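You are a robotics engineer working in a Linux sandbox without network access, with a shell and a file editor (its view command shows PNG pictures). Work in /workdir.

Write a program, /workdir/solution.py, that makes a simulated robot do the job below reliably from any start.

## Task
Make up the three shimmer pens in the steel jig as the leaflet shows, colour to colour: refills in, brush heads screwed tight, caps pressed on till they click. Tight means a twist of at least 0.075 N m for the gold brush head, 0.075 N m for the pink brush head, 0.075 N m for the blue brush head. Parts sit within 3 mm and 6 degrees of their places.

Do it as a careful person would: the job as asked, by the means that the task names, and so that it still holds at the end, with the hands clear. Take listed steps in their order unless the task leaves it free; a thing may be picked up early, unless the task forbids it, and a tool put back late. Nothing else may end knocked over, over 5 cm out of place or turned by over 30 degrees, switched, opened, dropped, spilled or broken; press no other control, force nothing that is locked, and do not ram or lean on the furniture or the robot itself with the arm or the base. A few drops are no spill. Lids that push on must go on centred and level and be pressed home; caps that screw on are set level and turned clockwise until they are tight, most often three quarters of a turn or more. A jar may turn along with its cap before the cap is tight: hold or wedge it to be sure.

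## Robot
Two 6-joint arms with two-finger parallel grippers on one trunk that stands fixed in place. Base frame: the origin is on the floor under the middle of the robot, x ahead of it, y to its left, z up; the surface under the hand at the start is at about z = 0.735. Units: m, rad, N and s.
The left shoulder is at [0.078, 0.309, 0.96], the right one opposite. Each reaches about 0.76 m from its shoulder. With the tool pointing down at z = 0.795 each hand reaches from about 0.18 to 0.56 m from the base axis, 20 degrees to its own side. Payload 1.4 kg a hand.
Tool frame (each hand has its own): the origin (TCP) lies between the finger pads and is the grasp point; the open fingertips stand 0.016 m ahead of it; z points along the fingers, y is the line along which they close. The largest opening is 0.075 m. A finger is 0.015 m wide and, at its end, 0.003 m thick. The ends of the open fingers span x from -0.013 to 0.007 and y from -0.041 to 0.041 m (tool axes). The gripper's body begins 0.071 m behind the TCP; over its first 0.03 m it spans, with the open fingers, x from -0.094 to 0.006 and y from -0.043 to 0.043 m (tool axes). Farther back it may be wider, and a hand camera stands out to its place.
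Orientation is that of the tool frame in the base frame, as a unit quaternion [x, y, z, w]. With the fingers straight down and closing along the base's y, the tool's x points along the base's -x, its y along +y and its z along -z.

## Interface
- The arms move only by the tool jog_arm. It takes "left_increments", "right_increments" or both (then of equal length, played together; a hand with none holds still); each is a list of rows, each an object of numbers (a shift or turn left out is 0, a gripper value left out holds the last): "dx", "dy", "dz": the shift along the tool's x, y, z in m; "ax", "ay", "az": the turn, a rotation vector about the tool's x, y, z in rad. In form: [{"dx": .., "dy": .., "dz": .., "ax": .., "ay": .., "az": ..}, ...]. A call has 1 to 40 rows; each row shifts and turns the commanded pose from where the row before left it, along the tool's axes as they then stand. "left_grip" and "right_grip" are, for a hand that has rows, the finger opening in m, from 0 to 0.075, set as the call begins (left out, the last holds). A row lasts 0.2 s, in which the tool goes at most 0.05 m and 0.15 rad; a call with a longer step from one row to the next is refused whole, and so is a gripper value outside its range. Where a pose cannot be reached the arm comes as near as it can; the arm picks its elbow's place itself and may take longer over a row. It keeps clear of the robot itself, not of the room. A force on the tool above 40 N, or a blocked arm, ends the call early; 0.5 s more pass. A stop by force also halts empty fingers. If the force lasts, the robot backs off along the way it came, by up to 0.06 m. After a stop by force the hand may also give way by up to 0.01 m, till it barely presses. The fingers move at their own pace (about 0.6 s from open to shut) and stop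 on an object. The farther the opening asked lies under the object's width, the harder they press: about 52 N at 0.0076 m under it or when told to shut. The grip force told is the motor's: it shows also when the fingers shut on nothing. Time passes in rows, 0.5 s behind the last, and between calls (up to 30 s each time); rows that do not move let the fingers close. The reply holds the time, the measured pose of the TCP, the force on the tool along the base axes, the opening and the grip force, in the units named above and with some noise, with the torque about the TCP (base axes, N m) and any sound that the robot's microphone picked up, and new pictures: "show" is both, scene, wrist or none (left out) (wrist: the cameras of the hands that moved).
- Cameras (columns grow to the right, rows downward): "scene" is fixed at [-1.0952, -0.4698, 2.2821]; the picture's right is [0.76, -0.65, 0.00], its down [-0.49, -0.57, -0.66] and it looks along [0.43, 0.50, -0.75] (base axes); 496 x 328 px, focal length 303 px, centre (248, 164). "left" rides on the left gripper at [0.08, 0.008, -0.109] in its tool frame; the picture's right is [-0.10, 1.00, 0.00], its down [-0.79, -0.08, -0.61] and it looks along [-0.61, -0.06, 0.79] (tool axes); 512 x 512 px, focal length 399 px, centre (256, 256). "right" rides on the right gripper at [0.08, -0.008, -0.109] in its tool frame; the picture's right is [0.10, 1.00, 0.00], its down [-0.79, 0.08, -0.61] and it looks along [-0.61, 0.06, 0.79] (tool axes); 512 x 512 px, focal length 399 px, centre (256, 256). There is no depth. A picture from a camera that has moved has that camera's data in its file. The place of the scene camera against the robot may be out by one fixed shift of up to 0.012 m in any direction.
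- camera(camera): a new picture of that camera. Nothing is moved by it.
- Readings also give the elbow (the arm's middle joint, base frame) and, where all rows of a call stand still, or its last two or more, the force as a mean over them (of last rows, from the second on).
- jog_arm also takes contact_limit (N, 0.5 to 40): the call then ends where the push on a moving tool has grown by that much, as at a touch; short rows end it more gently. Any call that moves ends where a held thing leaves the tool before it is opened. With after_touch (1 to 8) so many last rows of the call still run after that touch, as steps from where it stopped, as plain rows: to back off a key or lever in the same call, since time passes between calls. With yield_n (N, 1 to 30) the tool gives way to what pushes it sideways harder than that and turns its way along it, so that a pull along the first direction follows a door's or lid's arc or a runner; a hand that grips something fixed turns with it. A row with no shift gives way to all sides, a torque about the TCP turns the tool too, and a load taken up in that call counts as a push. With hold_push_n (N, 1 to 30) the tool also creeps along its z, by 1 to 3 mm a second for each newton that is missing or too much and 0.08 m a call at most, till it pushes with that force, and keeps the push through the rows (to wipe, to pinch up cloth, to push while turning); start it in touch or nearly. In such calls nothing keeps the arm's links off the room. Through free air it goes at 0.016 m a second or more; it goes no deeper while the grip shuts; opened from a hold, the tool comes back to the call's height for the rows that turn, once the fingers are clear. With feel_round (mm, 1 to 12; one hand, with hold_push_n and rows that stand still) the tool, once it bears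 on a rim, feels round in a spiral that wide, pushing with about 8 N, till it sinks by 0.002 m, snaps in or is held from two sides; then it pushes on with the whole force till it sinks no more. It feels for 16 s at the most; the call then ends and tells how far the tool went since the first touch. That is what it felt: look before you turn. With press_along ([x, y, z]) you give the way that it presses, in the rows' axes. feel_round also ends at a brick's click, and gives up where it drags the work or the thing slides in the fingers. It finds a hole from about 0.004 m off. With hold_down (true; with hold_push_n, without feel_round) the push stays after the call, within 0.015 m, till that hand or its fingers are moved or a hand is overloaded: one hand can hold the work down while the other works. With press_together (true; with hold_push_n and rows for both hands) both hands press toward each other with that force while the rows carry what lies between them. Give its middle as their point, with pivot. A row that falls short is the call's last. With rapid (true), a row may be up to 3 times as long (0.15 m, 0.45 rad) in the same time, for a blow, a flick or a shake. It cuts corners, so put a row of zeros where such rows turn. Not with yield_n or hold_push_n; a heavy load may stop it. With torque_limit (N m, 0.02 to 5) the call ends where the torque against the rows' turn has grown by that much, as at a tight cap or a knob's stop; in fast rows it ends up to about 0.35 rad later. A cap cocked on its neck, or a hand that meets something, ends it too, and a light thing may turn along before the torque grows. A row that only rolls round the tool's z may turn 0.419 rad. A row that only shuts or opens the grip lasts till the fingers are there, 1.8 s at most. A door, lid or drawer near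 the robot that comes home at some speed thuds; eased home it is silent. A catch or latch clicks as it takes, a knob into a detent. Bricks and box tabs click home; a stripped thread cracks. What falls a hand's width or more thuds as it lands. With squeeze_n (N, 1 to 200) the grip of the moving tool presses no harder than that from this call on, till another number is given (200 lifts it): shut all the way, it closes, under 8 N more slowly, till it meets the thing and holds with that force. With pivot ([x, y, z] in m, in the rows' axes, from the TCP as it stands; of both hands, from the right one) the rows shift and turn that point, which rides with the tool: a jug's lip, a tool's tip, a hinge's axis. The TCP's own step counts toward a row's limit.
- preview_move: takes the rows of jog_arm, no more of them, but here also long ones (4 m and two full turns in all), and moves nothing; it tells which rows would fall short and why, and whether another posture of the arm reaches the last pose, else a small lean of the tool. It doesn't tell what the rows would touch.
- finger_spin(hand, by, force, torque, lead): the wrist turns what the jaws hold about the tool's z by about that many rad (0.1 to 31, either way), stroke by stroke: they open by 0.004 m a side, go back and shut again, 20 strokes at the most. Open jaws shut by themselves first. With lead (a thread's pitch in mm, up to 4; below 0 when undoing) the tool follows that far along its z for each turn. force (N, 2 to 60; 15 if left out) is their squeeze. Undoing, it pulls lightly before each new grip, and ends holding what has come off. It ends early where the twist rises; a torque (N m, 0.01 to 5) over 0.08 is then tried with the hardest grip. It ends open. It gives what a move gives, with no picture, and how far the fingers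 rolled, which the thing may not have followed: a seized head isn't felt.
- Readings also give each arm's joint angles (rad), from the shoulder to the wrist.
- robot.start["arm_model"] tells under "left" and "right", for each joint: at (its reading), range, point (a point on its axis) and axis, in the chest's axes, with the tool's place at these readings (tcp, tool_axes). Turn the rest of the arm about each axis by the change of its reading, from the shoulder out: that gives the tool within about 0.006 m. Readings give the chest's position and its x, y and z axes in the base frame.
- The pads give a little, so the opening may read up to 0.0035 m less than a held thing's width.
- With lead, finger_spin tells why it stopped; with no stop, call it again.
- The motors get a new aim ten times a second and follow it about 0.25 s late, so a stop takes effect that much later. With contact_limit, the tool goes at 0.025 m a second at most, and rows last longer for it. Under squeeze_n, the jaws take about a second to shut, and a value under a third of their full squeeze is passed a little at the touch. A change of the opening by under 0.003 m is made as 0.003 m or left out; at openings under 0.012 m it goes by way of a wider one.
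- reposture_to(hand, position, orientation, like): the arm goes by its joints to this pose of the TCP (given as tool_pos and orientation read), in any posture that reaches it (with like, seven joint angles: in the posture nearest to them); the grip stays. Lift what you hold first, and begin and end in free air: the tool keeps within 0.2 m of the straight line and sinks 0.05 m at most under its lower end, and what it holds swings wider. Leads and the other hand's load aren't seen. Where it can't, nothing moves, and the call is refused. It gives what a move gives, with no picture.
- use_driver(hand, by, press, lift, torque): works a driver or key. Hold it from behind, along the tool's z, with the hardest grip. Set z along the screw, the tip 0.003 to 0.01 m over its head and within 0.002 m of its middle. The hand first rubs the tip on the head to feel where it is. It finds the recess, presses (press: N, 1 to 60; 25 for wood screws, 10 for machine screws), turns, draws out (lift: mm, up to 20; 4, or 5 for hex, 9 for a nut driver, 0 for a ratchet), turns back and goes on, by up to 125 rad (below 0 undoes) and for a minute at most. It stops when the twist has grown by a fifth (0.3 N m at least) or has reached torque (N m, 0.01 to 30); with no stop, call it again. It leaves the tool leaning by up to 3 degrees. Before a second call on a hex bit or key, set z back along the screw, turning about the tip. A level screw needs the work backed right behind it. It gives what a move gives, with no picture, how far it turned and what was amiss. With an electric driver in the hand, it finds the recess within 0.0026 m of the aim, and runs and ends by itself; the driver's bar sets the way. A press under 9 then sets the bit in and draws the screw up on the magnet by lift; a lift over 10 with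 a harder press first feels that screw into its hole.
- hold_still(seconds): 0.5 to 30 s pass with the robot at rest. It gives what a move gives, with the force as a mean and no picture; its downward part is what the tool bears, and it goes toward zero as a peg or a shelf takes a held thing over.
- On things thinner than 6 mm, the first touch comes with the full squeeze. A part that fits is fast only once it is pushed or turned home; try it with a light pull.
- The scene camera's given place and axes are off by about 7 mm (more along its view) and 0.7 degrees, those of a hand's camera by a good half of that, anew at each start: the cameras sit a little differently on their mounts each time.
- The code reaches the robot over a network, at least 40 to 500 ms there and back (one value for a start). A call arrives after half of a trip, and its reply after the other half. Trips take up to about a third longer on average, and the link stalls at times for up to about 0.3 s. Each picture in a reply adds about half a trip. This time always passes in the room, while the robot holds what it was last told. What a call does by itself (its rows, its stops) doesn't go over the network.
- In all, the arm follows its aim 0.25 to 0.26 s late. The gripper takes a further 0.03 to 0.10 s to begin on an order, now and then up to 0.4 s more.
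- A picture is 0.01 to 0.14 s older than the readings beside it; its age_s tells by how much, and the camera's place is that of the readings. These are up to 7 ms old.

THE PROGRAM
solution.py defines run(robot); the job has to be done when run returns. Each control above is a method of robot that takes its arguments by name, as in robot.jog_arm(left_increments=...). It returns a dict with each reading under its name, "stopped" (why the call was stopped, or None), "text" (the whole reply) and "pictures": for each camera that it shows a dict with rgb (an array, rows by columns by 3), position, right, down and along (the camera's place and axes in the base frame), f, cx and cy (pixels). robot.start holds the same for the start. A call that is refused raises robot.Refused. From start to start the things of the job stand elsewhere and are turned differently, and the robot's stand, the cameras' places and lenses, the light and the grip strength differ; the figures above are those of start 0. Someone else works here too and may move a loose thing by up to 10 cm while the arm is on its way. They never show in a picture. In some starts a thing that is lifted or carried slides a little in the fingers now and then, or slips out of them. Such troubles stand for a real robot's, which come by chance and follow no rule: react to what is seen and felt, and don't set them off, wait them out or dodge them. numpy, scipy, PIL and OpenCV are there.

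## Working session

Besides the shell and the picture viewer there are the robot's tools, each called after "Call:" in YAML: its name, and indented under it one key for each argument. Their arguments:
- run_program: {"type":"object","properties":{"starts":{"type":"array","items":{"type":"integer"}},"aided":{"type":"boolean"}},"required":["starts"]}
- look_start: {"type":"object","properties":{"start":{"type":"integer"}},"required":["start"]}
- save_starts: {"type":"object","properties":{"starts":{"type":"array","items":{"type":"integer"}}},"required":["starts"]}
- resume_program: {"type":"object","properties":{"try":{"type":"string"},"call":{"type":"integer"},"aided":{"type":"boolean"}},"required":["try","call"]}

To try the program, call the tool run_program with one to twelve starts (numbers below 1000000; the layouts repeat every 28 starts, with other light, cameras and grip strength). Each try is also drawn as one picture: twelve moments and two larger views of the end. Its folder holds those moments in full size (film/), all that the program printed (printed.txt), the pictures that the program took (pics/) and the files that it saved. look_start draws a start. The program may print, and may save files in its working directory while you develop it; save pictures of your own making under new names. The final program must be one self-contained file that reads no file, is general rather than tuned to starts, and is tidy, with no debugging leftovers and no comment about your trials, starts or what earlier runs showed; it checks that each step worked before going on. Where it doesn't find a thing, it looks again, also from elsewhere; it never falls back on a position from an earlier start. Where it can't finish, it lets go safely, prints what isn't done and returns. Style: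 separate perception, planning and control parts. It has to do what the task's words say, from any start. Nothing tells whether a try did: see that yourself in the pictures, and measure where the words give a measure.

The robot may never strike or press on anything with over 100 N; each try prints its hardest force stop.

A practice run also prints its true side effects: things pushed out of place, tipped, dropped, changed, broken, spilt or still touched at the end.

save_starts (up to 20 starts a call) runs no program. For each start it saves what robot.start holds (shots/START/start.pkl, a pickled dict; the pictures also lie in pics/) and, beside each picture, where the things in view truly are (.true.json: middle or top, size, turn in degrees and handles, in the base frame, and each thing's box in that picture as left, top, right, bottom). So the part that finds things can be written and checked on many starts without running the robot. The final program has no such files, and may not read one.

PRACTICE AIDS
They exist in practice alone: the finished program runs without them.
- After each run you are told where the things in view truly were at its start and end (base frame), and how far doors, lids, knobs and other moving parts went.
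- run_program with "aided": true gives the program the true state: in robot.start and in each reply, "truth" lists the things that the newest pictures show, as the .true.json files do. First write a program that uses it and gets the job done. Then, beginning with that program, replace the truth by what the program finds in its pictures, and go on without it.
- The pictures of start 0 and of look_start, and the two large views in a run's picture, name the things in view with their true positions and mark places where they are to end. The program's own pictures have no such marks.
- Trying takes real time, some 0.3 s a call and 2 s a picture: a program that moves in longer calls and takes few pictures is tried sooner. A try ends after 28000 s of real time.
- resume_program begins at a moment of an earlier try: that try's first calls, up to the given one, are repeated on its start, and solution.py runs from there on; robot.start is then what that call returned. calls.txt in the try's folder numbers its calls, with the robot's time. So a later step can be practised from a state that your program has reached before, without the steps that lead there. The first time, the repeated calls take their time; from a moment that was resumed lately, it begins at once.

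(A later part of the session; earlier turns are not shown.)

```bash
cd /workdir; cat dev/src/09_*
```

```text
# ======================================================================================
# The job
# ======================================================================================

class Job:
    """The leaflet's steps, each checked and tried again if need be."""
    TRIES = 5
    SCREW_SQUEEZE, TIGHT_TWIST, MOST_STROKES = 16.0, 0.11, 30
    PRESS_FORCES = (5, 9, 12, 14, 16, 18, 20, 22)

    def __init__(self, rig):
        self.rig, self.bench = rig, Bench(rig)
        self.troubles = {}

    def run(self):
        bench = self.bench
        bench.survey()
        mark(self, 'survey')  # DEV
        self.steps()

    def steps(self):
        bench, before = self.bench, None
        for kind in FITTINGS:
            supply = np.mean([part.middle for part in bench.things() if part.kind is kind] or [np.zeros(3)], axis=0)
            farthest_first = sorted(COLOURS, key=lambda colour: -np.linalg.norm(bench.jig.socket(colour)[:3, 3] - supply))
            for colour in 2 * farthest_first:
                if (kind, colour) not in bench.joined and (before is None or (before, colour) in bench.joined):
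                    self.fit(kind, colour)
                    mark(self, f'{kind.name[-4:].strip()}_{colour}')  # DEV
            before = kind

    def fit(self, kind, colour):
        """Join one part to its pen, taking up from wherever a failed try left it."""
        for attempt in range(self.TRIES):
            try:
                arm = self.holder() or self.fetch(kind, colour, in_doubt=attempt > 0)
                if arm is not None:
                    self.seat(arm)
                if kind is HEAD:
                    self.screw(colour)
                if kind is CAP:
                    self.press(colour)
                self.bench.join(kind, colour)
                return
            except Trouble as trouble:
                trace('TROUBLE', kind.name, colour, trouble)  # DEV
                self.troubles[kind, colour] = str(trouble)
                self.recover(trouble, (kind, colour))
        self.put_away()

    def holder(self):
        return next((arm for arm in self.rig.arms if arm.holding), None)

    # ---- taking and laying down ----

    def locate(self, kind, colour, in_doubt):
        """Where a part is now: on its pen, or wherever else it has got to."""
        bench = self.bench
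        part = bench.parts.get((kind, colour))
        place = part.middle if part else bench.last_seen.get((kind, colour))
        if place is not None and bench.near_pen(colour, place):
            rest = bench.pen_point(colour, FITTINGS[kind].rest + 0.7 * kind.length)
            found = bench.see_on_pen(kind, colour, bench.look_closely(rest, 35 * DEG, 0.22))
            return found or bench.find(kind, colour, np.r_[place[:2], MAT_Z])
        return part if part and part.upright and not in_doubt else bench.find(kind, colour, place)

    def planner(self, arm, part, spare=ROOMY, give=0.003):
        bench = self.bench
        pen_space = bench.space(part, bench.pens.get(part.colour))
        space = pen_space if part.upright and bench.near_pen(part.colour, part.middle) else bench.space(part, give=give)
        return Fetching(arm, part, bench.jig.socket(part.colour), space, pen_space, spare)

    def fetch(self, kind, colour, in_doubt):
        """Get a part into one of the hands, in a grip that can seat it.

        Gives that arm, or None if the part turns out to sit on its pen already.
        """
        for _ in range(4):
            part = self.locate(kind, colour, in_doubt)
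            if self.bench.sits(part):
                return None
            arm, target, hold, laying = self.plan_fetch(part)
            trace('direct' if laying is None else 'relay', target, arm.side, target.middle * 1e3, target.axis, 'cost %.2f lean %.0f open %.3f' % (hold.cost, hold.lean / DEG, hold.opening), '' if laying is None else hold.load.moved(laying).middle * 1e3)  # DEV
            self.take(arm, target, hold)
            if laying is None:
                return arm
            self.lay(arm, laying, hold.opening)
            in_doubt = True
        raise Trouble(f"the {colour} {kind.name} will not lie so that it can be taken")

    def plan_fetch(self, part):
        """The arm, the part to take first, the hold, and the tool pose to lay it down if it has to be.

        A part that is hemmed in is taken with fingers barely open, or has a neighbour moved away.
        """
        bench = self.bench
        beside = [other for other in bench.parts.values()
                  if other is not part and not other.upright and np.linalg.norm(other.middle - part.middle) < 0.08]
        beside.sort(key=lambda other: np.linalg.norm(other.middle - part.middle))
        for target, spare, give in ([(part, ROOMY, 0.003), (part, TIGHT, 0.003)] + [(other, TIGHT, 0.003) for other in beside]
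                                    + [(target, TIGHT, 0.009) for target in [part] + beside]):
            planners = [self.planner(arm, target, spare, give) for arm in bench.nearest_arms(target.middle)]
            for planner in planners if target is part else []:
                hold = planner.direct(part)[1]
                if hold:
                    return planner.arm, part, hold, None
            for planner in planners:
                plan = planner.relay()
                if plan:
                    return planner.arm, target, *plan
        raise Trouble(f"no hand can take the {part} where it is")

    def take(self, arm, part, hold):
        bench = self.bench
        bench.park(self.rig.other(arm))
        bench.travel(arm, reach(arm, hold.tool @ pose(-APPROACH * Z), 0.0), hold.opening)
        views = [self.rig.look(arm)]
        case('take', views, part, bench)  # DEV
        fit = fit_part(part, views, resting_spread(part, 0.003, 0.05), bench.blockers(part), (12, 7, 4, 2.5, 2))
        seen = Part(part.kind, part.colour, fit.pose)
        trace(' pre', views[0].on_grid, 'support %.2f presence %.2f' % (fit.support, presence(views, seen)), pose_gap(part.pose, fit.pose) * 1e3)  # DEV
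        shot(views[0], 'pre', [seen], part.middle)  # DEV
        if fit.support + presence(views, seen) < 0.65 or np.linalg.norm(seen.middle - part.middle) > 0.008:
            bench.forget(part)
            raise Trouble(f"the {part} is no longer where it was")
        tool = pose(apply(fit.pose @ inv(part.pose), hold.tool[:3, 3]), hold.tool[:3, :3])
        arm.slide(shifted(tool, 0.002 * Z), 0.005)
        arm.settle(tool)
        trace(' settled', pose_gap(arm.tool, tool) * 1e3)  # DEV
        arm.grip(0.0)
        trace(' width', arm.opening)  # DEV
        bench.forget(part)
        if not 1.4 * part.kind.radius < arm.opening < hold.opening - 0.004:
            arm.grip(hold.opening)
            raise Trouble(f"the fingers missed the {part}")
        arm.load = Part(part.kind, part.colour, hold.load.pose)
        self.lift(arm, hold.lift)

    def lift(self, arm, rise):
        """Raise a load so far, or clear of its pen if it is there."""
        load = arm.load.moved(arm.tool)
        if load.upright and self.bench.near_pen(load.colour, load.at(0)):
            rise = (self.bench.pen_point(load.colour, FITTINGS[load.kind].mouths[0][0] + OVERHEAD) - load.at(0))[2]
        if rise > 0.003:
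            arm.slide(shifted(arm.tool, rise * Z), 0.004)

    def let_go(self, arm, opening):
        """Open the fingers and draw them back."""
        part, arm.load = arm.load.moved(arm.tool), None
        self.bench.parts[part.kind, part.colour] = part
        arm.grip(opening)
        arm.slide(arm.tool @ pose(-APPROACH * Z))

    def lay(self, arm, tool, opening):
        self.bench.travel(arm, reach(arm, shifted(tool, 0.025 * Z), 0.0))
        arm.slide(shifted(tool, 0.003 * Z), 0.004)
        arm.settle(tool)
        self.let_go(arm, opening)

    def put_away(self):
        """Lay whatever a hand still holds on the mat."""
        arm = self.holder()
        if arm is not None:
            self.bench.park(self.rig.other(arm))
            opening = min(OPEN, arm.opening + 0.018)
            tool = self.planner(arm, arm.load.moved(arm.tool)).laying(arm.load, opening)
            if tool is None:
                raise Trouble(f"there is no room to lay the {arm.load} down")
            self.lay(arm, tool, opening)

    # ---- bringing a part to its pen ----

    def sight(self, arm, search=False):
        """See with both cameras where a held part and its pen are; gives the part."""
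        bench, views = self.bench, [self.rig.look(arm), self.rig.look(self.rig.other(arm))]
        part = arm.load.moved(arm.tool)
        case('search' if search else 'sight', views, part, bench)  # DEV
        bench.follow_pen(part.colour, views, part.solids())
        spread, blockers = free_spread(part, 0.002, 0.002, 0.04), bench.blockers()
        fit = fit_part(part, views, spread, blockers)
        if search or fit.support < 0.35:
            slid = best_spin(find_in_hand(views, part, arm.tool), views, blockers)
            fit = fit.unless(fit_part(slid, views, spread, blockers))
        trace('  sight pen', bench.note_, 'part %.2f' % fit.support, fit.count, pose_gap(part.pose, fit.pose) * 1e3)  # DEV
        part.pose = fit.pose
        if search or fit.support < 0.25: [shot(v, 'sight', [part] + [p for p in [bench.pens.get(part.colour)] if p], part.at(0.005)) for v in views]  # DEV
        if fit.support < 0.25 and fit.count < 40:
            raise Trouble(f"the {part} is not to be made out in the fingers")
        if search and part.kind is CAP: trace('  band', band_evidence(views, part))  # DEV
        arm.load = part.moved(inv(arm.tool))
        if search and part.kind is CAP and band_evidence(views, part) < -0.15:
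            arm.load.pose = arm.load.pose @ pose(CAP.length * Z, rot(np.pi * Y))
            raise Trouble(f"the {part} is the wrong way up")
        return part

    def tool_at(self, arm, axes, height):
        """The tool pose that has its load so high over the socket's floor."""
        return pose(self.bench.pen_point(arm.load.colour, height), axes) @ inv(arm.load.pose)

    def load_height(self, arm):
        return (arm.load.moved(arm.tool).at(0) - self.bench.pen_point(arm.load.colour, 0.0))[2]

    def present(self, arm):
        """Carry a held part over its pen, with the other camera watching; gives the axes to seat it in."""
        bench, load = self.bench, arm.load
        fitting, pen = FITTINGS[load.kind], bench.pens.get(load.colour)
        top = fitting.mouths[0][0]
        for attempt in range(3):
            cost, axes = plan_placing(arm, bench.space(pen), arm.load, bench.jig.socket(load.colour))
            if cost == np.inf:
                self.put_away()
                raise Trouble(f"the {load} cannot be seated as it is held")
            over = self.tool_at(arm, axes, top + OVERHEAD)
            if attempt and np.linalg.norm(pose_gap(arm.tool, over)[3:]) < 0.2:
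                break
            bench.park(self.rig.other(arm))
            bench.travel(arm, reach(arm, over, 0.0))
            bench.watch(arm, [bench.pen_point(load.colour, max(top + rise, SOCKET_DEPTH + 0.002)) for rise in (-0.03, 0.0, 0.02)],
                        [self.tool_at(arm, axes, top), self.tool_at(arm, axes, fitting.rest) @ pose(-0.02 * Z)], pen)
            self.sight(arm, search=True)
        return axes

    def seat(self, arm):
        """Lead a held part into its socket or onto its pen, and let it go there."""
        bench, load, fitting = self.bench, arm.load, FITTINGS[arm.load.kind]
        axes = self.present(arm)
        for mouth, tolerance in fitting.mouths:
            self.enter(arm, axes, mouth, tolerance)
        for _ in range(4):
            trace('  lowered, over release by %.1f' % ((self.load_height(arm) - fitting.release) * 1e3))  # DEV
            if self.load_height(arm) < fitting.release:
                break
            arm.slide(self.tool_at(arm, axes, fitting.release - 0.008), 0.002)
        else:
            raise Trouble(f"the {load} will not go down")
        self.let_go(arm, STYLES[load.kind].opening)
        part = bench.see_on_pen(load.kind, load.colour, [self.rig.look(arm), self.rig.look(self.rig.other(arm))])
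        if part is None or not bench.sits(part):
            raise Trouble(f"the {load} does not sit in its place")

    def line_up(self, arm, axes, mouth, tolerance, aside):
        """Bring a held part just over a mouth, so that a dip will take it in."""
        def goal(height):
            point = self.bench.pen_point(arm.load.colour, mouth) + aside
            return pose(point - arm.dipping(arm.load.at(0), np.clip(height, 0.002, 0.0045)), axes)

        hover = goal(0.0035) @ inv(arm.load.pose)
        arm.slide(hover, 0.002)
        arm.settle(hover, arm.load.at(0), max(tolerance, 0.0008))
        for _ in range(12):
            part = self.sight(arm)
            wanted = goal(self.load_height(arm) - mouth)
            gap = pose_gap(part.pose, wanted)
            gap[3:] *= ramp(np.abs(gap[3:]), 0.015, 0.05)
            trace('   gap', gap * 1e3, 'height %.1f' % ((self.load_height(arm) - mouth) * 1e3))  # DEV
            if np.linalg.norm(gap[:2]) < tolerance and abs(gap[2]) < 0.0015 and np.abs(gap[3:]).max() < 0.07:
                return
            if np.linalg.norm(gap[:3]) > 0.0025:
                arm.settle(wanted @ inv(arm.load.pose), arm.load.at(0), 0.0008)
            else:
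                arm.nudge(gap, arm.load.at(0), 0.8 * tolerance)

    def enter(self, arm, axes, mouth, tolerance):
        """Dip a held part into or over a mouth, trying a little to each side if it bears on the rim."""
        ahead = unit(arm.tool[:3, 2] * (1, 1, 0))
        for forward, left in ((0, 0), (0, 0), (1, 0), (-1, 0), (0, 1), (0, -1)):
            self.line_up(arm, axes, mouth, tolerance, 0.0007 * (forward * ahead + left * np.cross(Z, ahead)))
            for more in (0.0, 0.001, 0.004):
                height = self.load_height(arm) - mouth
                if height > -0.003:
                    arm.dip(arm.load.at(0), height + 0.004 + more)
            miss = self.sight(arm).at(0) - self.bench.pen_point(arm.load.colour, mouth)
            trace('   dipped', miss * 1e3)  # DEV
            if miss[2] < -0.0025 and np.linalg.norm(miss[:2]) < tolerance + 0.003:
                return
            trace('   MISSED')  # DEV
            arm.slide(shifted(arm.tool, (0.004 - min(miss[2], 0)) * Z), 0.002)
        raise Trouble(f"the {arm.load} does not find its way in")

    # ---- screwing and pressing ----

    def come_round(self, part, height, plan):
        """Bring open fingers round a part that sits on its pen; gives the arm, its way and the point between them."""
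        bench = self.bench
        space = bench.space(part, bench.pens[part.colour])
        cost, way, arm = min(((*plan(arm, space, part.at(height)), arm) for arm in self.rig.arms), key=lambda option: option[0])
        if way is None:
            raise Trouble(f"no hand can work on the {part}")
        trace(' work', arm.side, 'lean %.0f sweep %.0f' % (way.lean / DEG, (way.first - way.last) / DEG))  # DEV
        bench.park(self.rig.other(arm))
        bench.travel(arm, reach(arm, way.tool(part.at(height)) @ pose(-APPROACH * Z), 0.0), way.OPENING)
        point = self.height_on_pen(arm, part, height)[0]
        arm.slide(way.tool(point), 0.005)
        return arm, way, point

    def height_on_pen(self, arm, part, height):
        """Look at a part on its pen; gives a point so high on it, and its own height over the socket's floor."""
        bench, views = self.bench, [self.rig.look(arm)]
        pen = bench.pens[part.colour]
        own = (part.at(0) - pen.at(0))[2]
        bench.follow_pen(part.colour, views, [])
        part.pose = pen.pose @ pose(own * Z)
        fit = fit_part(part, views, free_spread(part, 0.0005, 0.003, 0.01), bench.blockers(part), (12, 7, 4, 2.5, 2))
        part.pose = fit.pose
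        trace(' on pen', views[0].on_grid, bench.note_, '%.2f' % fit.support, 'height %.1f' % ((part.at(0) - pen.at(0))[2] * 1e3))  # DEV
        shot(views[0], 'on pen', [part, pen], part.at(0.01))  # DEV
        if fit.support < 0.25:
            raise Trouble(f"the {part} is no longer on its pen")
        return part.at(height), (part.at(0) - pen.at(0))[2]

    def close_round(self, arm, way, point, part, squeeze):
        arm.settle(way.tool(point), way.DEPTH * Z)
        arm.grip(0.0, squeeze)
        if abs(arm.opening - 2 * part.kind.radius) > 0.004:
            raise Trouble(f"the fingers did not close round the {part}")

    def stroke(self, arm, way, point, force):
        """Turn the hand clockwise about a pen; gives the mean torque against it."""
        torques, count = [], int((way.first - way.last) / (9 * DEG)) + 1
        for shares in np.linspace(0, 1, 3 * count + 1)[1:].reshape(3, count):
            arm.drive(self.arc(arm, way, point, shares), point=way.DEPTH * Z, force=force)
            torques.append(arm.torque[2])
        arm.relax()
        return np.mean(torques)

    @staticmethod
    def arc(arm, way, point, shares):
        path = [reach(arm, way.tool(point, share), 0.0) for share in shares]
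        if any(q is None for q in path):
            raise Trouble(f"the {arm.side} arm cannot turn about the pen")
        return path

    def screw(self, colour):
        """Turn a head stroke by stroke till the fingers slip on it with well over the twist that is asked."""
        head, fitting = self.bench.parts[HEAD, colour], FITTINGS[HEAD]
        arm, way, point = self.come_round(head, 0.012, plan_strokes)
        idle, tight, turned = self.stroke(arm, way, point, 0.0), 0, 0.0
        for _ in range(self.MOST_STROKES):
            arm.follow(self.arc(arm, way, point, np.linspace(1, 0, 16)[1:]))
            arm.take_aim()
            self.close_round(arm, way, point, head, self.SCREW_SQUEEZE + max(0.0, turned - 15))
            twist = self.stroke(arm, way, point, 2.0) - idle
            arm.grip(way.OPENING)
            tight, turned = (tight + 1) * (twist > self.TIGHT_TWIST), turned + way.first - way.last
            trace('  stroke idle %.2f twist %.2f turned %.0f' % (idle, twist, turned / DEG))  # DEV
            if tight == 2:
                break
        arm.slide(arm.tool @ pose(-APPROACH * Z))
        head.pose = shifted(head.pose, self.bench.pen_point(colour, fitting.home + 0.001) - head.at(0))
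        if self.height_on_pen(arm, head, 0.0)[1] > fitting.home + 0.002 or tight < 2:
            raise Trouble(f"the {head} is not screwed down tight")

    def press(self, colour):
        """Push a cap down, harder and harder, till it is heard to click."""
        cap = self.bench.parts[CAP, colour]
        arm, way, point = self.come_round(cap, 0.028, plan_press)
        self.close_round(arm, way, point, cap, 30.0)
        self.rig.heard.clear()
        q, clicked = arm.q, False
        for force in self.PRESS_FORCES:
            arm.send([arm.easy_aim(q) + arm.push_lead(q, way.DEPTH * Z, force)], rests=2)
            clicked = any("snap" in sound or "click" in sound for sound in self.rig.heard)
            if clicked:
                break
        trace('  pressed', force, self.rig.reply[arm.side + '_ft_force'], self.rig.heard)  # DEV
        arm.relax()
        arm.grip(way.OPENING)
        arm.slide(arm.tool @ pose(-APPROACH * Z))
        if self.height_on_pen(arm, cap, 0.0)[1] > FITTINGS[CAP].home + 0.0025 or not clicked:
            raise Trouble(f"the {cap} did not click")

    # ---- when something has gone wrong ----

    def draw_back(self, arm):
        """Get a hand away from what it was at: a load straight up, empty fingers open and backward."""
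        if arm.holding:
            self.lift(arm, MAT_Z + 0.04 - arm.load.moved(arm.tool).balls()[:, 2].min())
            return
        if arm.load:
            self.bench.forget(arm.load.moved(arm.tool))
            arm.load = None
        if arm.opening < 0.03:
            arm.grip(0.035)
        if self.bench.space().hand_gap(arm.tool, arm.opening) < 0.012:
            arm.slide(arm.tool @ pose(-APPROACH * Z))

    def recover(self, trouble, wanted):
        try:
            for arm in self.rig.arms:
                self.draw_back(arm)
            holder = self.holder()
            if isinstance(trouble, PenMoved):
                free = self.rig.other(holder) if holder else self.rig.left
                self.bench.park(self.rig.other(free))
                self.bench.find_jig_again(free)
            if holder and (holder.load.kind, holder.load.colour) != wanted:
                self.put_away()
        except Trouble as more:
            print(f"While backing off: {more}.")

    def finish(self):
        """Let go safely, take the hands clear, and say what is not done."""
        actions = [functools.partial(self.draw_back, arm) for arm in self.rig.arms] + [self.put_away]
        for action in actions + [functools.partial(self.bench.park, arm) for arm in 2 * self.rig.arms]:
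            try:
                action()
            except Trouble as trouble:
                print(f"While clearing up: {trouble}.")
        undone = [(kind, colour) for colour in COLOURS for kind in FITTINGS if (kind, colour) not in self.bench.joined]
        for kind, colour in undone:
            print(f"Not done: the {colour} {kind.name} ({self.troubles.get((kind, colour), 'not reached')}).")
        if not undone:
            print("All three pens are made up: refills in, heads tight, caps clicked.")


def run(robot):
    job = Job(Rig(robot))
    try:
        job.run()
    except Trouble as trouble:
        print(f"Cannot go on: {trouble}.")
    finally:
        job.finish()
```

```bash
cd /workdir; cat dev/sum.sh; cat dev/x0.py; cat dev/du.py; cat dev/t33.py; cat dev/ed.py; cat dev/build.sh
```

```text
#!/bin/bash
# sum.sh run-number : troubles per start
for d in $(ls -d /workdir/runs/$1_start* | sort -t t -k3 -n); do echo "== $(basename $d) $(grep END $d/trace.txt) missed $(grep -c MISSED $d/trace.txt) relays $(grep -c ' relay' $d/trace.txt)"; grep -E "TROUBLE|!!|REFUSED|CRASH" $d/trace.txt | grep -v "snap None" | awk '{n=$1; $1="";$2=""; if ($0!=last) {if (c>1) printf " x%d",c; if (last!="") printf "\n"; printf "   %s%s",n,substr($0,1,150); c=1; last=$0} else c++} END {if (c>1) printf " x%d",c; if (last!="") printf "\n"}' | sed 's/TROUBLE //'; done
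import pickle, time, traceback, sys, types
np.set_printoptions(precision=2,suppress=True,linewidth=190)
KINDS={k.name:k for k in (BARREL,REFILL,HEAD,CAP)}; KINDS.update({'pen'+k.name:f.pen for k,f in FITTINGS.items()})
ROBOT=[None]; T0=time.time(); LOGF=open('trace.txt','w',buffering=1)
class Counted:
    def __init__(s,robot,n=0): s._r=robot; s.n=n; s.start=robot.start; s.Refused=robot.Refused; s.truth={}; s.t=0; ROBOT[0]=s
    def __getattr__(s,name):
        f=getattr(s._r,name)
        def g(**k):
            s.n+=1; r=f(**k); s.t=r.get('time_s',s.t)
            if r.get('heard') or r.get('stopped'): trace('!!',name,r.get('heard'),r.get('stopped'))
            if r.get('truth'): s.truth={t['name']:t for t in r['truth']} if isinstance(r['truth'],list) else r['truth']
            return r
        return g
def trace(*a): print('%4d %4.0f'%(ROBOT[0].n,ROBOT[0].t),*a,file=LOGF)
def _reg():
    m=types.ModuleType(Bench.__module__); m.__dict__.update(globals()); sys.modules[Bench.__module__]=m
class _P(pickle.Pickler):
    def persistent_id(s,o):
        if isinstance(o,Kind): return ('kind',[n for n,k in KINDS.items() if k is o][0])
        if isinstance(o,Counted): return ('robot',)
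def mark(job,name):
    _reg(); reply=job.rig.reply; job.rig.reply=None
    _P(open(f'state_{name}.pkl','wb')).dump((job,ROBOT[0].n)); job.rig.reply=reply
    trace('CHECKPOINT',name,'wall %.0f cpu %.0f'%(time.time()-T0,time.process_time()))
def undump(robot,path):
    _reg(); c=Counted(robot)
    class U(pickle.Unpickler):
        def persistent_load(s,p): return KINDS[p[1]] if p[0]=='kind' else c
    job,c.n=U(open(path,'rb')).load(); job.rig.reply=robot.start
    return job
SN=[0]
def shot(view,name,parts=(),centre=None):
    scale=1.0 if centre is None else float(np.clip(np.linalg.norm(view.eye-centre)/0.1,1,3)); size=400
    im=cv2.resize(np.clip(view.rgb[...,::-1],0,255).astype('u1'),None,fx=scale,fy=scale,interpolation=cv2.INTER_CUBIC)
    for part in parts:
        for p,w in part.solids():
            cv2.polylines(im,[cv2.convexHull(((view.project(apply(w,p.points))*scale-0.5)*8).astype('i4'))],True,(0,0,255),1,cv2.LINE_AA,3)
    im=cv2.resize(im,(size,size)) if centre is None else cv2.getRectSubPix(im,(size,size),tuple(map(float,view.project(np.asarray(centre))*scale)))
    if (view.camera[:3,1]@Z)>0: im=im[::-1,::-1].copy()
    SN[0]+=1; cv2.putText(im,'%s @%d'%(name,ROBOT[0].n),(4,36),0,0.6,(0,255,255),2); cv2.imwrite('snap%04d_%03d.jpg'%(ROBOT[0].n,SN[0]),im)
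CASES=open('cases.pkl','wb')
def logview(view,arm):
    view.meta=dict(call=ROBOT[0].n,side=arm.side,tint=np.median(arm.tints,axis=0) if arm.tints else np.ones(3),hands=[(a.tool,a.opening) for a in arm.rig.arms],camera0=view.camera.copy(),q=arm.q.copy(),mount=arm.mount)
def _pt(p): return p and ([n for n,k in KINDS.items() if k is p.kind][0],p.colour,p.pose.copy())
def case(tag,views,part,bench):
    pickle.dump(dict(tag=tag,call=ROBOT[0].n,views=[dict(v.meta,camera=v.camera.copy(),doubt=v.doubt) for v in views],part=_pt(part),parts=[_pt(p) for p in bench.parts.values()],pens=[_pt(p) for p in bench.pens.values()],
        jig=(bench.jig.pose.copy(),bench.jig.sockets),stands=[w for _,w in bench.stands],mat=(bench.mat.low,bench.mat.high),joined=[(k.name,c) for k,c in bench.joined]),CASES); CASES.flush()
_run=run
def run(robot):
    try: _run(Counted(robot))
    except BaseException: trace('CRASH',traceback.format_exc()); raise
    finally: trace('END wall %.0f cpu %.0f'%(time.time()-T0,time.process_time()))
from lib import *
import json,glob,pickle,sys
np.set_printoptions(precision=2,suppress=True,linewidth=170)
def loadpic(f):
    j=json.load(open(f.replace('.png','.json'))); p=dict(j); p['rgb']=cv2.imread(f)[...,::-1].copy(); return p
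STARTS=(1,3,6,10,13,16,19,22,25,27)
def survey(s):
    d=pickle.load(open(f'/workdir/runs/019_start{s}/log.pkl','rb')); out={'left':[],'right':[]}
    for side in out:
        V=[v for v in d['views'] if 'rgb' in v and v['side']==side]
        col=np.median([v['colour'] for v in V if v['on_grid']],axis=0)
        for v in V:
            w=View(dict(rgb=v['rgb'],f=v['f'],cx=v['c'][0],cy=v['c'][1]),v['camera'].copy()); w.doubt=0.0002 if v['on_grid'] else np.inf
            w.rgb*=MAT_RGB/col; w.hands=hand_solids(v['tool'],v['opening']); out[side].append(w)
    return out,d['truth']
def to_true(views,shift):
    for v in views:
        v.camera=shifted(v.camera,shift); v.hands=[(p,shifted(w,shift)) for p,w in v.hands]
def draw(view,solids=(),pts=None,col=(255,255,255),im=None,scale=1):
    if im is None: im=cv2.resize(np.clip(view.rgb[...,::-1],0,255).astype('u1'),None,fx=scale,fy=scale,interpolation=cv2.INTER_CUBIC)
    for p,w in solids:
        P=apply(w,p.points)
        if ((P-view.eye)@view.camera[:3,2]).min()>0.01: cv2.polylines(im,[cv2.convexHull(((view.project(P)*scale-0.5)*8).astype('i4'))],True,col,1,cv2.LINE_AA,3)
    if pts is not None:
        for u in view.project(pts)*scale: cv2.circle(im,(int(u[0]),int(u[1])),1,col,-1)
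    return im
NAMES={'barrel':'pen barrel','refill':'shimmer refill','brush head':'brush head','cap':'pen cap'}
def true_survey(s):
    V,tr=survey(s); off=pickle.load(open('/workdir/dev/off.pkl','rb'))
    for side in V: to_true(V[side],-off[s,side])
    return V,tr
def true_part(tr,kind,colour,flip=1):
    t=tr[f'{colour} {NAMES[kind.name]}']; tilt=t['tilt']*DEG
    axis=Z*np.cos(tilt)+flip*heading((t['yaw']-90)*DEG)*np.sin(tilt)
    return Part(kind,colour,axis_pose(np.array(t['centre'])-axis*kind.length/2,axis))
def load_state(path):
    import lib,types
    m=types.ModuleType('<run_path>'); m.__dict__.update(lib.__dict__); sys.modules['<run_path>']=m
    K={k.name:k for k in (BARREL,REFILL,HEAD,CAP)}; K.update({'pen'+k.name:f.pen for k,f in FITTINGS.items()})
    class U(pickle.Unpickler):
        def persistent_load(s,p): return K[p[1]] if p[0]=='kind' else None
    return U(open(path,'rb')).load()[0]

def load_view(run,call,job,opening=OPEN):
    """rebuild a view from a saved picture with a checkpoint's calibration"""
    f=picfile(run,call); side=f.split('_')[-1][:-4]
    arm=job.rig.left if side=='left' else job.rig.right
    p=loadpic(f); nominal=inv(arm.chain.rest_tool)@picture_pose(loadpic(f'{run}/pics/000_{side}.png'))
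    q=arm.chain.inverse(picture_pose(p)@inv(nominal)); tool=arm.calibration.tool(q)
    v=View(p,tool@arm.mount); v.rgb/=np.median(arm.tints,axis=0); g=locate_on_grid(v)
    if g and g[1]<0.001: v.camera=g[0]; v.doubt=g[1]
    v.hands=hand_solids(v.camera@inv(arm.mount),opening); v.side=side
    return v

@functools.cache
def _picmap(run):
    calls=[int(l.split()[0]) for l in open(run+'/calls.txt') if l.split()[-1]=='camera']
    files=sorted((f for f in glob.glob(run+'/pics/*.png') if not f.split('/')[-1].startswith('000_')),key=lambda f:int(f.split('/')[-1].split('_')[0]))
    return dict(zip(calls[len(calls)-len(files):],files))
def picfile(run,call): return _picmap(run)[call]

KINDS={k.name:k for k in (BARREL,REFILL,HEAD,CAP)}; KINDS.update({'pen'+k.name:f.pen for k,f in FITTINGS.items()})
def cases(run,tags=None):
    f=open(run+'/cases.pkl','rb'); out=[]
    while True:
        try: c=pickle.load(f)
        except Exception: return out
        c['run']=run
        if tags is None or c['tag'] in tags: out.append(c)
def unpack(c):
    """views, part, bench"""
    pt=lambda t: t and Part(KINDS[t[0]],t[1],t[2].copy())
    views=[]
    for m in c['views']:
        v=View(loadpic(picfile(c['run'],m['call'])),m['camera'].copy()); v.rgb/=m['tint']; v.doubt=m['doubt']; v.side=m['side']; v.meta=m
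        sh=(m['camera']-m['camera0'])[:3,3]; v.hands=[s for t,o in m['hands'] for s in hand_solids(shifted(t,sh),o)]; views.append(v)
    b=Bench(None); b.mat=Mat(*c['mat']); b.jig=Jig(c['jig'][0].copy(),c['jig'][1]); b.stands=[(STAND,w) for w in c['stands']]
    b.parts={(p.kind,p.colour):p for p in map(pt,c['parts'])}; b.pens={p.colour:p for p in map(pt,c['pens'])}; b.joined={(KINDS[k],h) for k,h in c['joined']}
    part=pt(c['part'])
    if c['tag']=='take': part=b.parts[part.kind,part.colour]
    return views,part,b
from du import *
import collections
job=load_state('/workdir/runs/031_start11/state_head_gold.pkl'); b=job.bench; arm=job.rig.right; eye=job.rig.left
for colour in ('pink','blue'):
  for lean in (55,63,73):
    pen=b.pens[colour]; fitting=FITTINGS[HEAD]; top=fitting.mouths[0][0]
    arm.load=Part(HEAD,colour,inv(grasp_pose(0.012*Z,0,lean*DEG,0.008))); arm.opening=0.0205
    cost,axes=plan_placing(arm,b.space(pen),arm.load,b.jig.socket(colour))
    tools=[job.tool_at(arm,axes,top),job.tool_at(arm,axes,fitting.rest)@pose(-0.02*Z)]
    arm.q=arm.calibration.joints(job.tool_at(arm,axes,top+OVERHEAD))
    readings=[q for q in map(arm.calibration.joints,tools) if q is not None]+[arm.q]
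    space=b.space(others=[(arm,q,0.04) for q in readings])
    points=np.array([b.pen_point(colour,top+r) for r in (-0.03,0,0.02)])
    own=azimuth(tools[0][:3,1])-np.pi/2
    print(colour,lean,'cost %.2f bearing %.0f'%(cost,own/DEG))
    for bearing,c in across(own):
        row=[]
        for tip in (-20,-10,0,10,20):
          r=''
          for scale in (1.0,1.2,1.45):
            why=set()
            for rw in (15,22,8):
                tool=viewing_pose(eye,points.mean(0),bearing,(35+tip)*DEG,0.22*scale,rw*DEG); e=(tool@eye.mount)[:3,3]
                q=reach(eye,tool)
                if q is None: why.add('5r'); continue
                if space.gap(eye,q,OPEN)<=0.018: why.add('4c'); continue
                if any(p.hides(apply(inv(w),e),apply(inv(w),points)).any() for p,w in hand_solids(tools[0],0.0205)): why.add('3h'); continue
                if any(p.hides(apply(inv(w),e),apply(inv(w),points),0.0).any() for t in b.things(pen) for p,w in t.solids()): why.add('2P'); continue
                if any(p.hides(apply(inv(w),e),apply(inv(w),points),0.008).any() for t in b.things(pen) for p,w in t.solids()): why.add('1p'); continue
                why.add('0+')
            r+=min(why)[1]
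          row.append(r)
        if any(x!='rrr' for x in row): print('   %5.0f (%4.0f)'%(wrap(bearing)/DEG,wrap(bearing-own)/DEG),' '.join(row))
def edit(f,*pairs):
    f=[g for g in __import__('glob').glob('/workdir/dev/src/'+f+'*')][0] if '/' not in f else f
    s=open(f).read()
    for a,b in pairs:
        assert s.count(a)==1,(f,s.count(a),a)
        s=s.replace(a,b)
    open(f,'w').write(s)
def between(f,start,end,new):
    """replace from the line starting with start up to (not including) end"""
    f=[g for g in __import__('glob').glob('/workdir/dev/src/'+f+'*')][0] if '/' not in f else f
    s=open(f).read(); assert s.count(start)==1,(start,s.count(start))
    i=s.index(start); j=s.index(end,i+len(start)) if end else len(s)
    open(f,'w').write(s[:i]+new+s[j:])
#!/bin/bash
# build.sh [--final] [experiment.py ...]
cd /workdir
python3 - "$@" <<'P'
import sys,glob
final='--final' in sys.argv
parts=[open(f).read().strip('\n') for f in sorted(glob.glob('dev/src/*.py'))]
src='\n\n\n'.join(parts)+'\n'
clean=''.join(l for l in src.splitlines(True) if not l.rstrip().endswith('# DEV'))
open('dev/lib.py','w').write(src+'\ndef trace(*a): pass\ndef shot(*a): pass\ndef mark(*a): pass\ndef case(*a): pass\ndef logview(*a): pass\n')
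open('dev/clean.py','w').write(clean)
open('solution.py','w').write(clean if final else '\n\n\n'.join([src]+[open(f).read() for f in sys.argv[1:]]))
P
python3 -m py_compile solution.py dev/clean.py
```

```bash
cd /workdir; dev/sum.sh 031 | cut -c1-170 | head -150; ls runs/031_start0 | head -30; ls runs/031_start0 | wc -l
```

```text
== 031_start0 1053 1550 END wall 1061 cpu 166 missed 0 relays 4
   743  brush head pink there is no clear way for the left arm x5
   794  brush head blue there is no clear way for the left arm x5
   842  brush head pink there is no clear way for the left arm x5
   917  brush head blue there is no clear way for the left arm x5
== 031_start1 1908 2682 END wall 1751 cpu 207 missed 4 relays 2
   1040  brush head gold the gold brush head does not sit in its place
   1055  brush head gold the gold brush head is no longer on its pen
   1069  brush head gold the place of the gold pen is not as it was x2
   1265  brush head pink there is no clear way for the left arm x5
   1339  brush head blue there is no clear way for the left arm x5
   1392  brush head pink there is no clear way for the left arm x5
   1441  brush head blue there is no clear way for the left arm x5
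   1543  cap gold the place of the gold pen is not as it was x10
== 031_start2 1498 2369 END wall 1407 cpu 199 missed 0 relays 6
   546  brush head gold the gold brush head is no longer on its pen
   560  brush head gold the place of the gold pen is not as it was x3
   970  brush head pink there is no clear way for the left arm x10
   1252  cap gold the gold cap is no longer where it was
== 031_start4   25   29 END wall 17 cpu 3 missed 0 relays 0
== 031_start5 3274 5013 END wall 3109 cpu 318 missed 8 relays 5
   647  brush head gold the place of the gold pen is not as it was x5
   844  brush head pink there is no clear way for the left arm x5
   1245  brush head gold the place of the gold pen is not as it was x3
   1424  brush head pink there is no clear way for the left arm x5
   1536  cap gold the place of the gold pen is not as it was x5
   2897  cap blue the blue cap is not to be made out in the fingers x4
   2943  cap blue the blue cap is the wrong way up
   2972  cap gold the place of the gold pen is not as it was x5
   3147  cap blue the blue cap is no longer where it was
== 031_start6 1050 1893 END wall 1184 cpu 199 missed 0 relays 3
   688  brush head pink there is no clear way for the left arm x5
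   755  brush head blue the blue brush head is no longer where it was
   779  brush head blue no hand can take the blue brush head where it is x4
   825  brush head pink there is no clear way for the left arm x5
   861  brush head blue no hand can take the blue brush head where it is x5
   1003  cap gold the place of the gold pen is not as it was
== 031_start7 1439 1951 END wall 1351 cpu 178 missed 7 relays 3
   666  brush head pink there is no clear way for the left arm x5
   885  brush head blue the blue brush head does not find its way in
   893  brush head blue there is no clear way for the left arm x4
   967  brush head pink there is no clear way for the left arm x5
   1360  cap blue there is no clear way for the left arm x10
== 031_start8 1480 2071 END wall 1379 cpu 199 missed 6 relays 2
   549  brush head gold the gold brush head is not where it seemed to be
   966  brush head gold the gold brush head does not find its way in
   1165  brush head pink there is no clear way for the left arm x5
   1244  brush head blue there is no clear way for the left arm x5
   1288  brush head pink there is no clear way for the left arm x5
   1338  brush head blue there is no clear way for the left arm x5
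== 031_start9 3479 5880 END wall 2827 cpu 395 missed 1 relays 3
   400  brush head gold the gold brush head is no longer where it was
   525  brush head gold the place of the gold pen is not as it was x3
   884  brush head pink the pink brush head is not to be seen x10
   2637  cap gold the place of the gold pen is not as it was x5
   3013  cap blue the blue cap is not to be made out in the fingers x3
   3202  cap blue there is no clear way for the left arm x2
   3234  cap gold the place of the gold pen is not as it was x4
   3390  cap gold the gold cap did not click
== 031_start10 1740 2046 END wall 1415 cpu 193 missed 15 relays 2
   520  refill blue the blue refill does not find its way in
   1040  brush head gold the gold brush head does not find its way in
   1249  brush head pink there is no clear way for the left arm x5
   1300  brush head blue there is no clear way for the left arm x5
   1344  brush head pink there is no clear way for the left arm x5
   1387  brush head blue there is no clear way for the left arm x5
   1463  cap gold there is no clear way for the left arm x5
   1559  cap gold the place of the gold pen is not as it was x5
== 031_start11 1520 2285 END wall 1377 cpu 163 missed 0 relays 2
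   695  brush head pink there is no clear way for the left arm x10
   1059  cap gold the place of the gold pen is not as it was x3
   1196  cap gold the gold cap did not click x6
   1499  cap gold the place of the gold pen is not as it was
== 031_start12 1484 2002 END wall 1421 cpu 178 missed 12 relays 2
   280  barrel gold the gold barrel will not go down
   458  barrel gold the gold barrel does not find its way in
   471  barrel gold the place of the gold pen is not as it was
   975  brush head gold the gold brush head does not find its way in
   1190  brush head pink there is no clear way for the left arm x5
   1272  brush head blue there is no clear way for the left arm x5
   1324  brush head pink there is no clear way for the left arm x5
   1370  brush head blue there is no clear way for the left arm x5
calls.txt
cases.pkl
film
film.png
pics
printed.txt
snap0096_001.jpg
snap0111_002.jpg
snap0111_003.jpg
snap0137_004.jpg
snap0137_005.jpg
snap0144_006.jpg
snap0160_007.jpg
snap0160_008.jpg
snap0181_009.jpg
snap0181_010.jpg
snap0188_011.jpg
snap0203_012.jpg
snap0203_013.jpg
snap0229_014.jpg
snap0229_015.jpg
snap0236_016.jpg
snap0250_017.jpg
snap0250_018.jpg
snap0312_019.jpg
snap0312_020.jpg
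snap0319_021.jpg
snap0335_022.jpg
snap0335_023.jpg
snap0382_024.jpg
93
```

```bash
cd /workdir/dev; ./build.sh dev/x0.py; time python3 t33.py
```

```text
pink 55 cost 0.09 bearing 30
     -96 (-126) cPr ccr crr rrr rrr
     -84 (-114) chh chh cch ccr rrr
     -72 (-102) chh chh cch ccc crr
     -60 ( -90) chh cch cch ccc ccr
     -48 ( -78) cch cch ccc ccc ccc
     -36 ( -66) cch cch ccc ccc ccc
     -24 ( -54) cch ccc ccc ccc ccc
     -12 ( -42) ccc ccc ccc ccc ccc
       0 ( -30) ccc ccc ccc ccc ccc
pink 63 cost 0.10 bearing 30
     -96 (-126) PPr cpr crr rrr rrr
     -84 (-114) cPP chh cch ccr rrr
     -72 (-102) chh chh cch cch crr
     -60 ( -90) chh cch cch ccc ccr
     -48 ( -78) cch cch ccc ccc ccc
     -36 ( -66) cch ccc ccc ccc ccc
     -24 ( -54) cch ccc ccc ccc ccc
     -12 ( -42) ccc ccc ccc ccc ccc
       0 ( -30) ccc ccc ccc ccc ccc
pink 73 cost 0.22 bearing 20
     -94 (-114) cPr chr crr crr rrr
     -82 (-102) chh chh cch ccr crr
     -70 ( -90) chh cch cch cch ccr
     -58 ( -78) cch cch cch ccc ccr
     -46 ( -66) cch ccc ccc ccc ccc
     -34 ( -54) ccc ccc ccc ccc ccc
     -22 ( -42) ccc ccc ccc ccc ccc
     -10 ( -30) ccc ccc ccc ccc ccc
      50 (  30) crr crr crr rrr rrr
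blue 55 cost 0.04 bearing 30
     -96 (-126) cpr cpr crr rrr rrr
     -84 (-114) chh chh cch ccr rrr
     -72 (-102) chh chh cch cch rrr
     -60 ( -90) chh cch cch ccc rrr
     -48 ( -78) cch cch ccc ccc rrr
     -36 ( -66) cch cch ccc ccc rcr
     -24 ( -54) cch ccc ccc ccc rcr
     -12 ( -42) ccc ccc ccc ccc rrr
       0 ( -30) ccc ccc ccc ccc rrr
blue 63 cost 0.05 bearing 30
     -96 (-126) ppr cpr crr rrr rrr
     -84 (-114) cPP chh cch ccr rrr
     -72 (-102) chh chh cch cch rrr
     -60 ( -90) chh cch cch ccc rrr
     -48 ( -78) cch cch cch ccc rrr
     -36 ( -66) cch cch ccc ccc rcr
     -24 ( -54) cch ccc ccc ccc rcr
     -12 ( -42) ccc ccc ccc ccc rrr
       0 ( -30) ccc ccc ccc ccc rrr
blue 73 cost 0.06 bearing 30
     -96 (-126) ppr cpr crr rrr rrr
     -84 (-114) cPP chh chh ccr rrr
     -72 (-102) chh chh cch cch rrr
     -60 ( -90) chh cch cch cch rrr
     -48 ( -78) cch cch cch ccc rrr
     -36 ( -66) cch cch ccc ccc rcr
     -24 ( -54) ccc ccc ccc ccc rcr
     -12 ( -42) ccc ccc ccc ccc rrr
       0 ( -30) ccc ccc ccc ccc rrr
real	0m10.451s
user	0m10.434s
sys	0m0.098s
```

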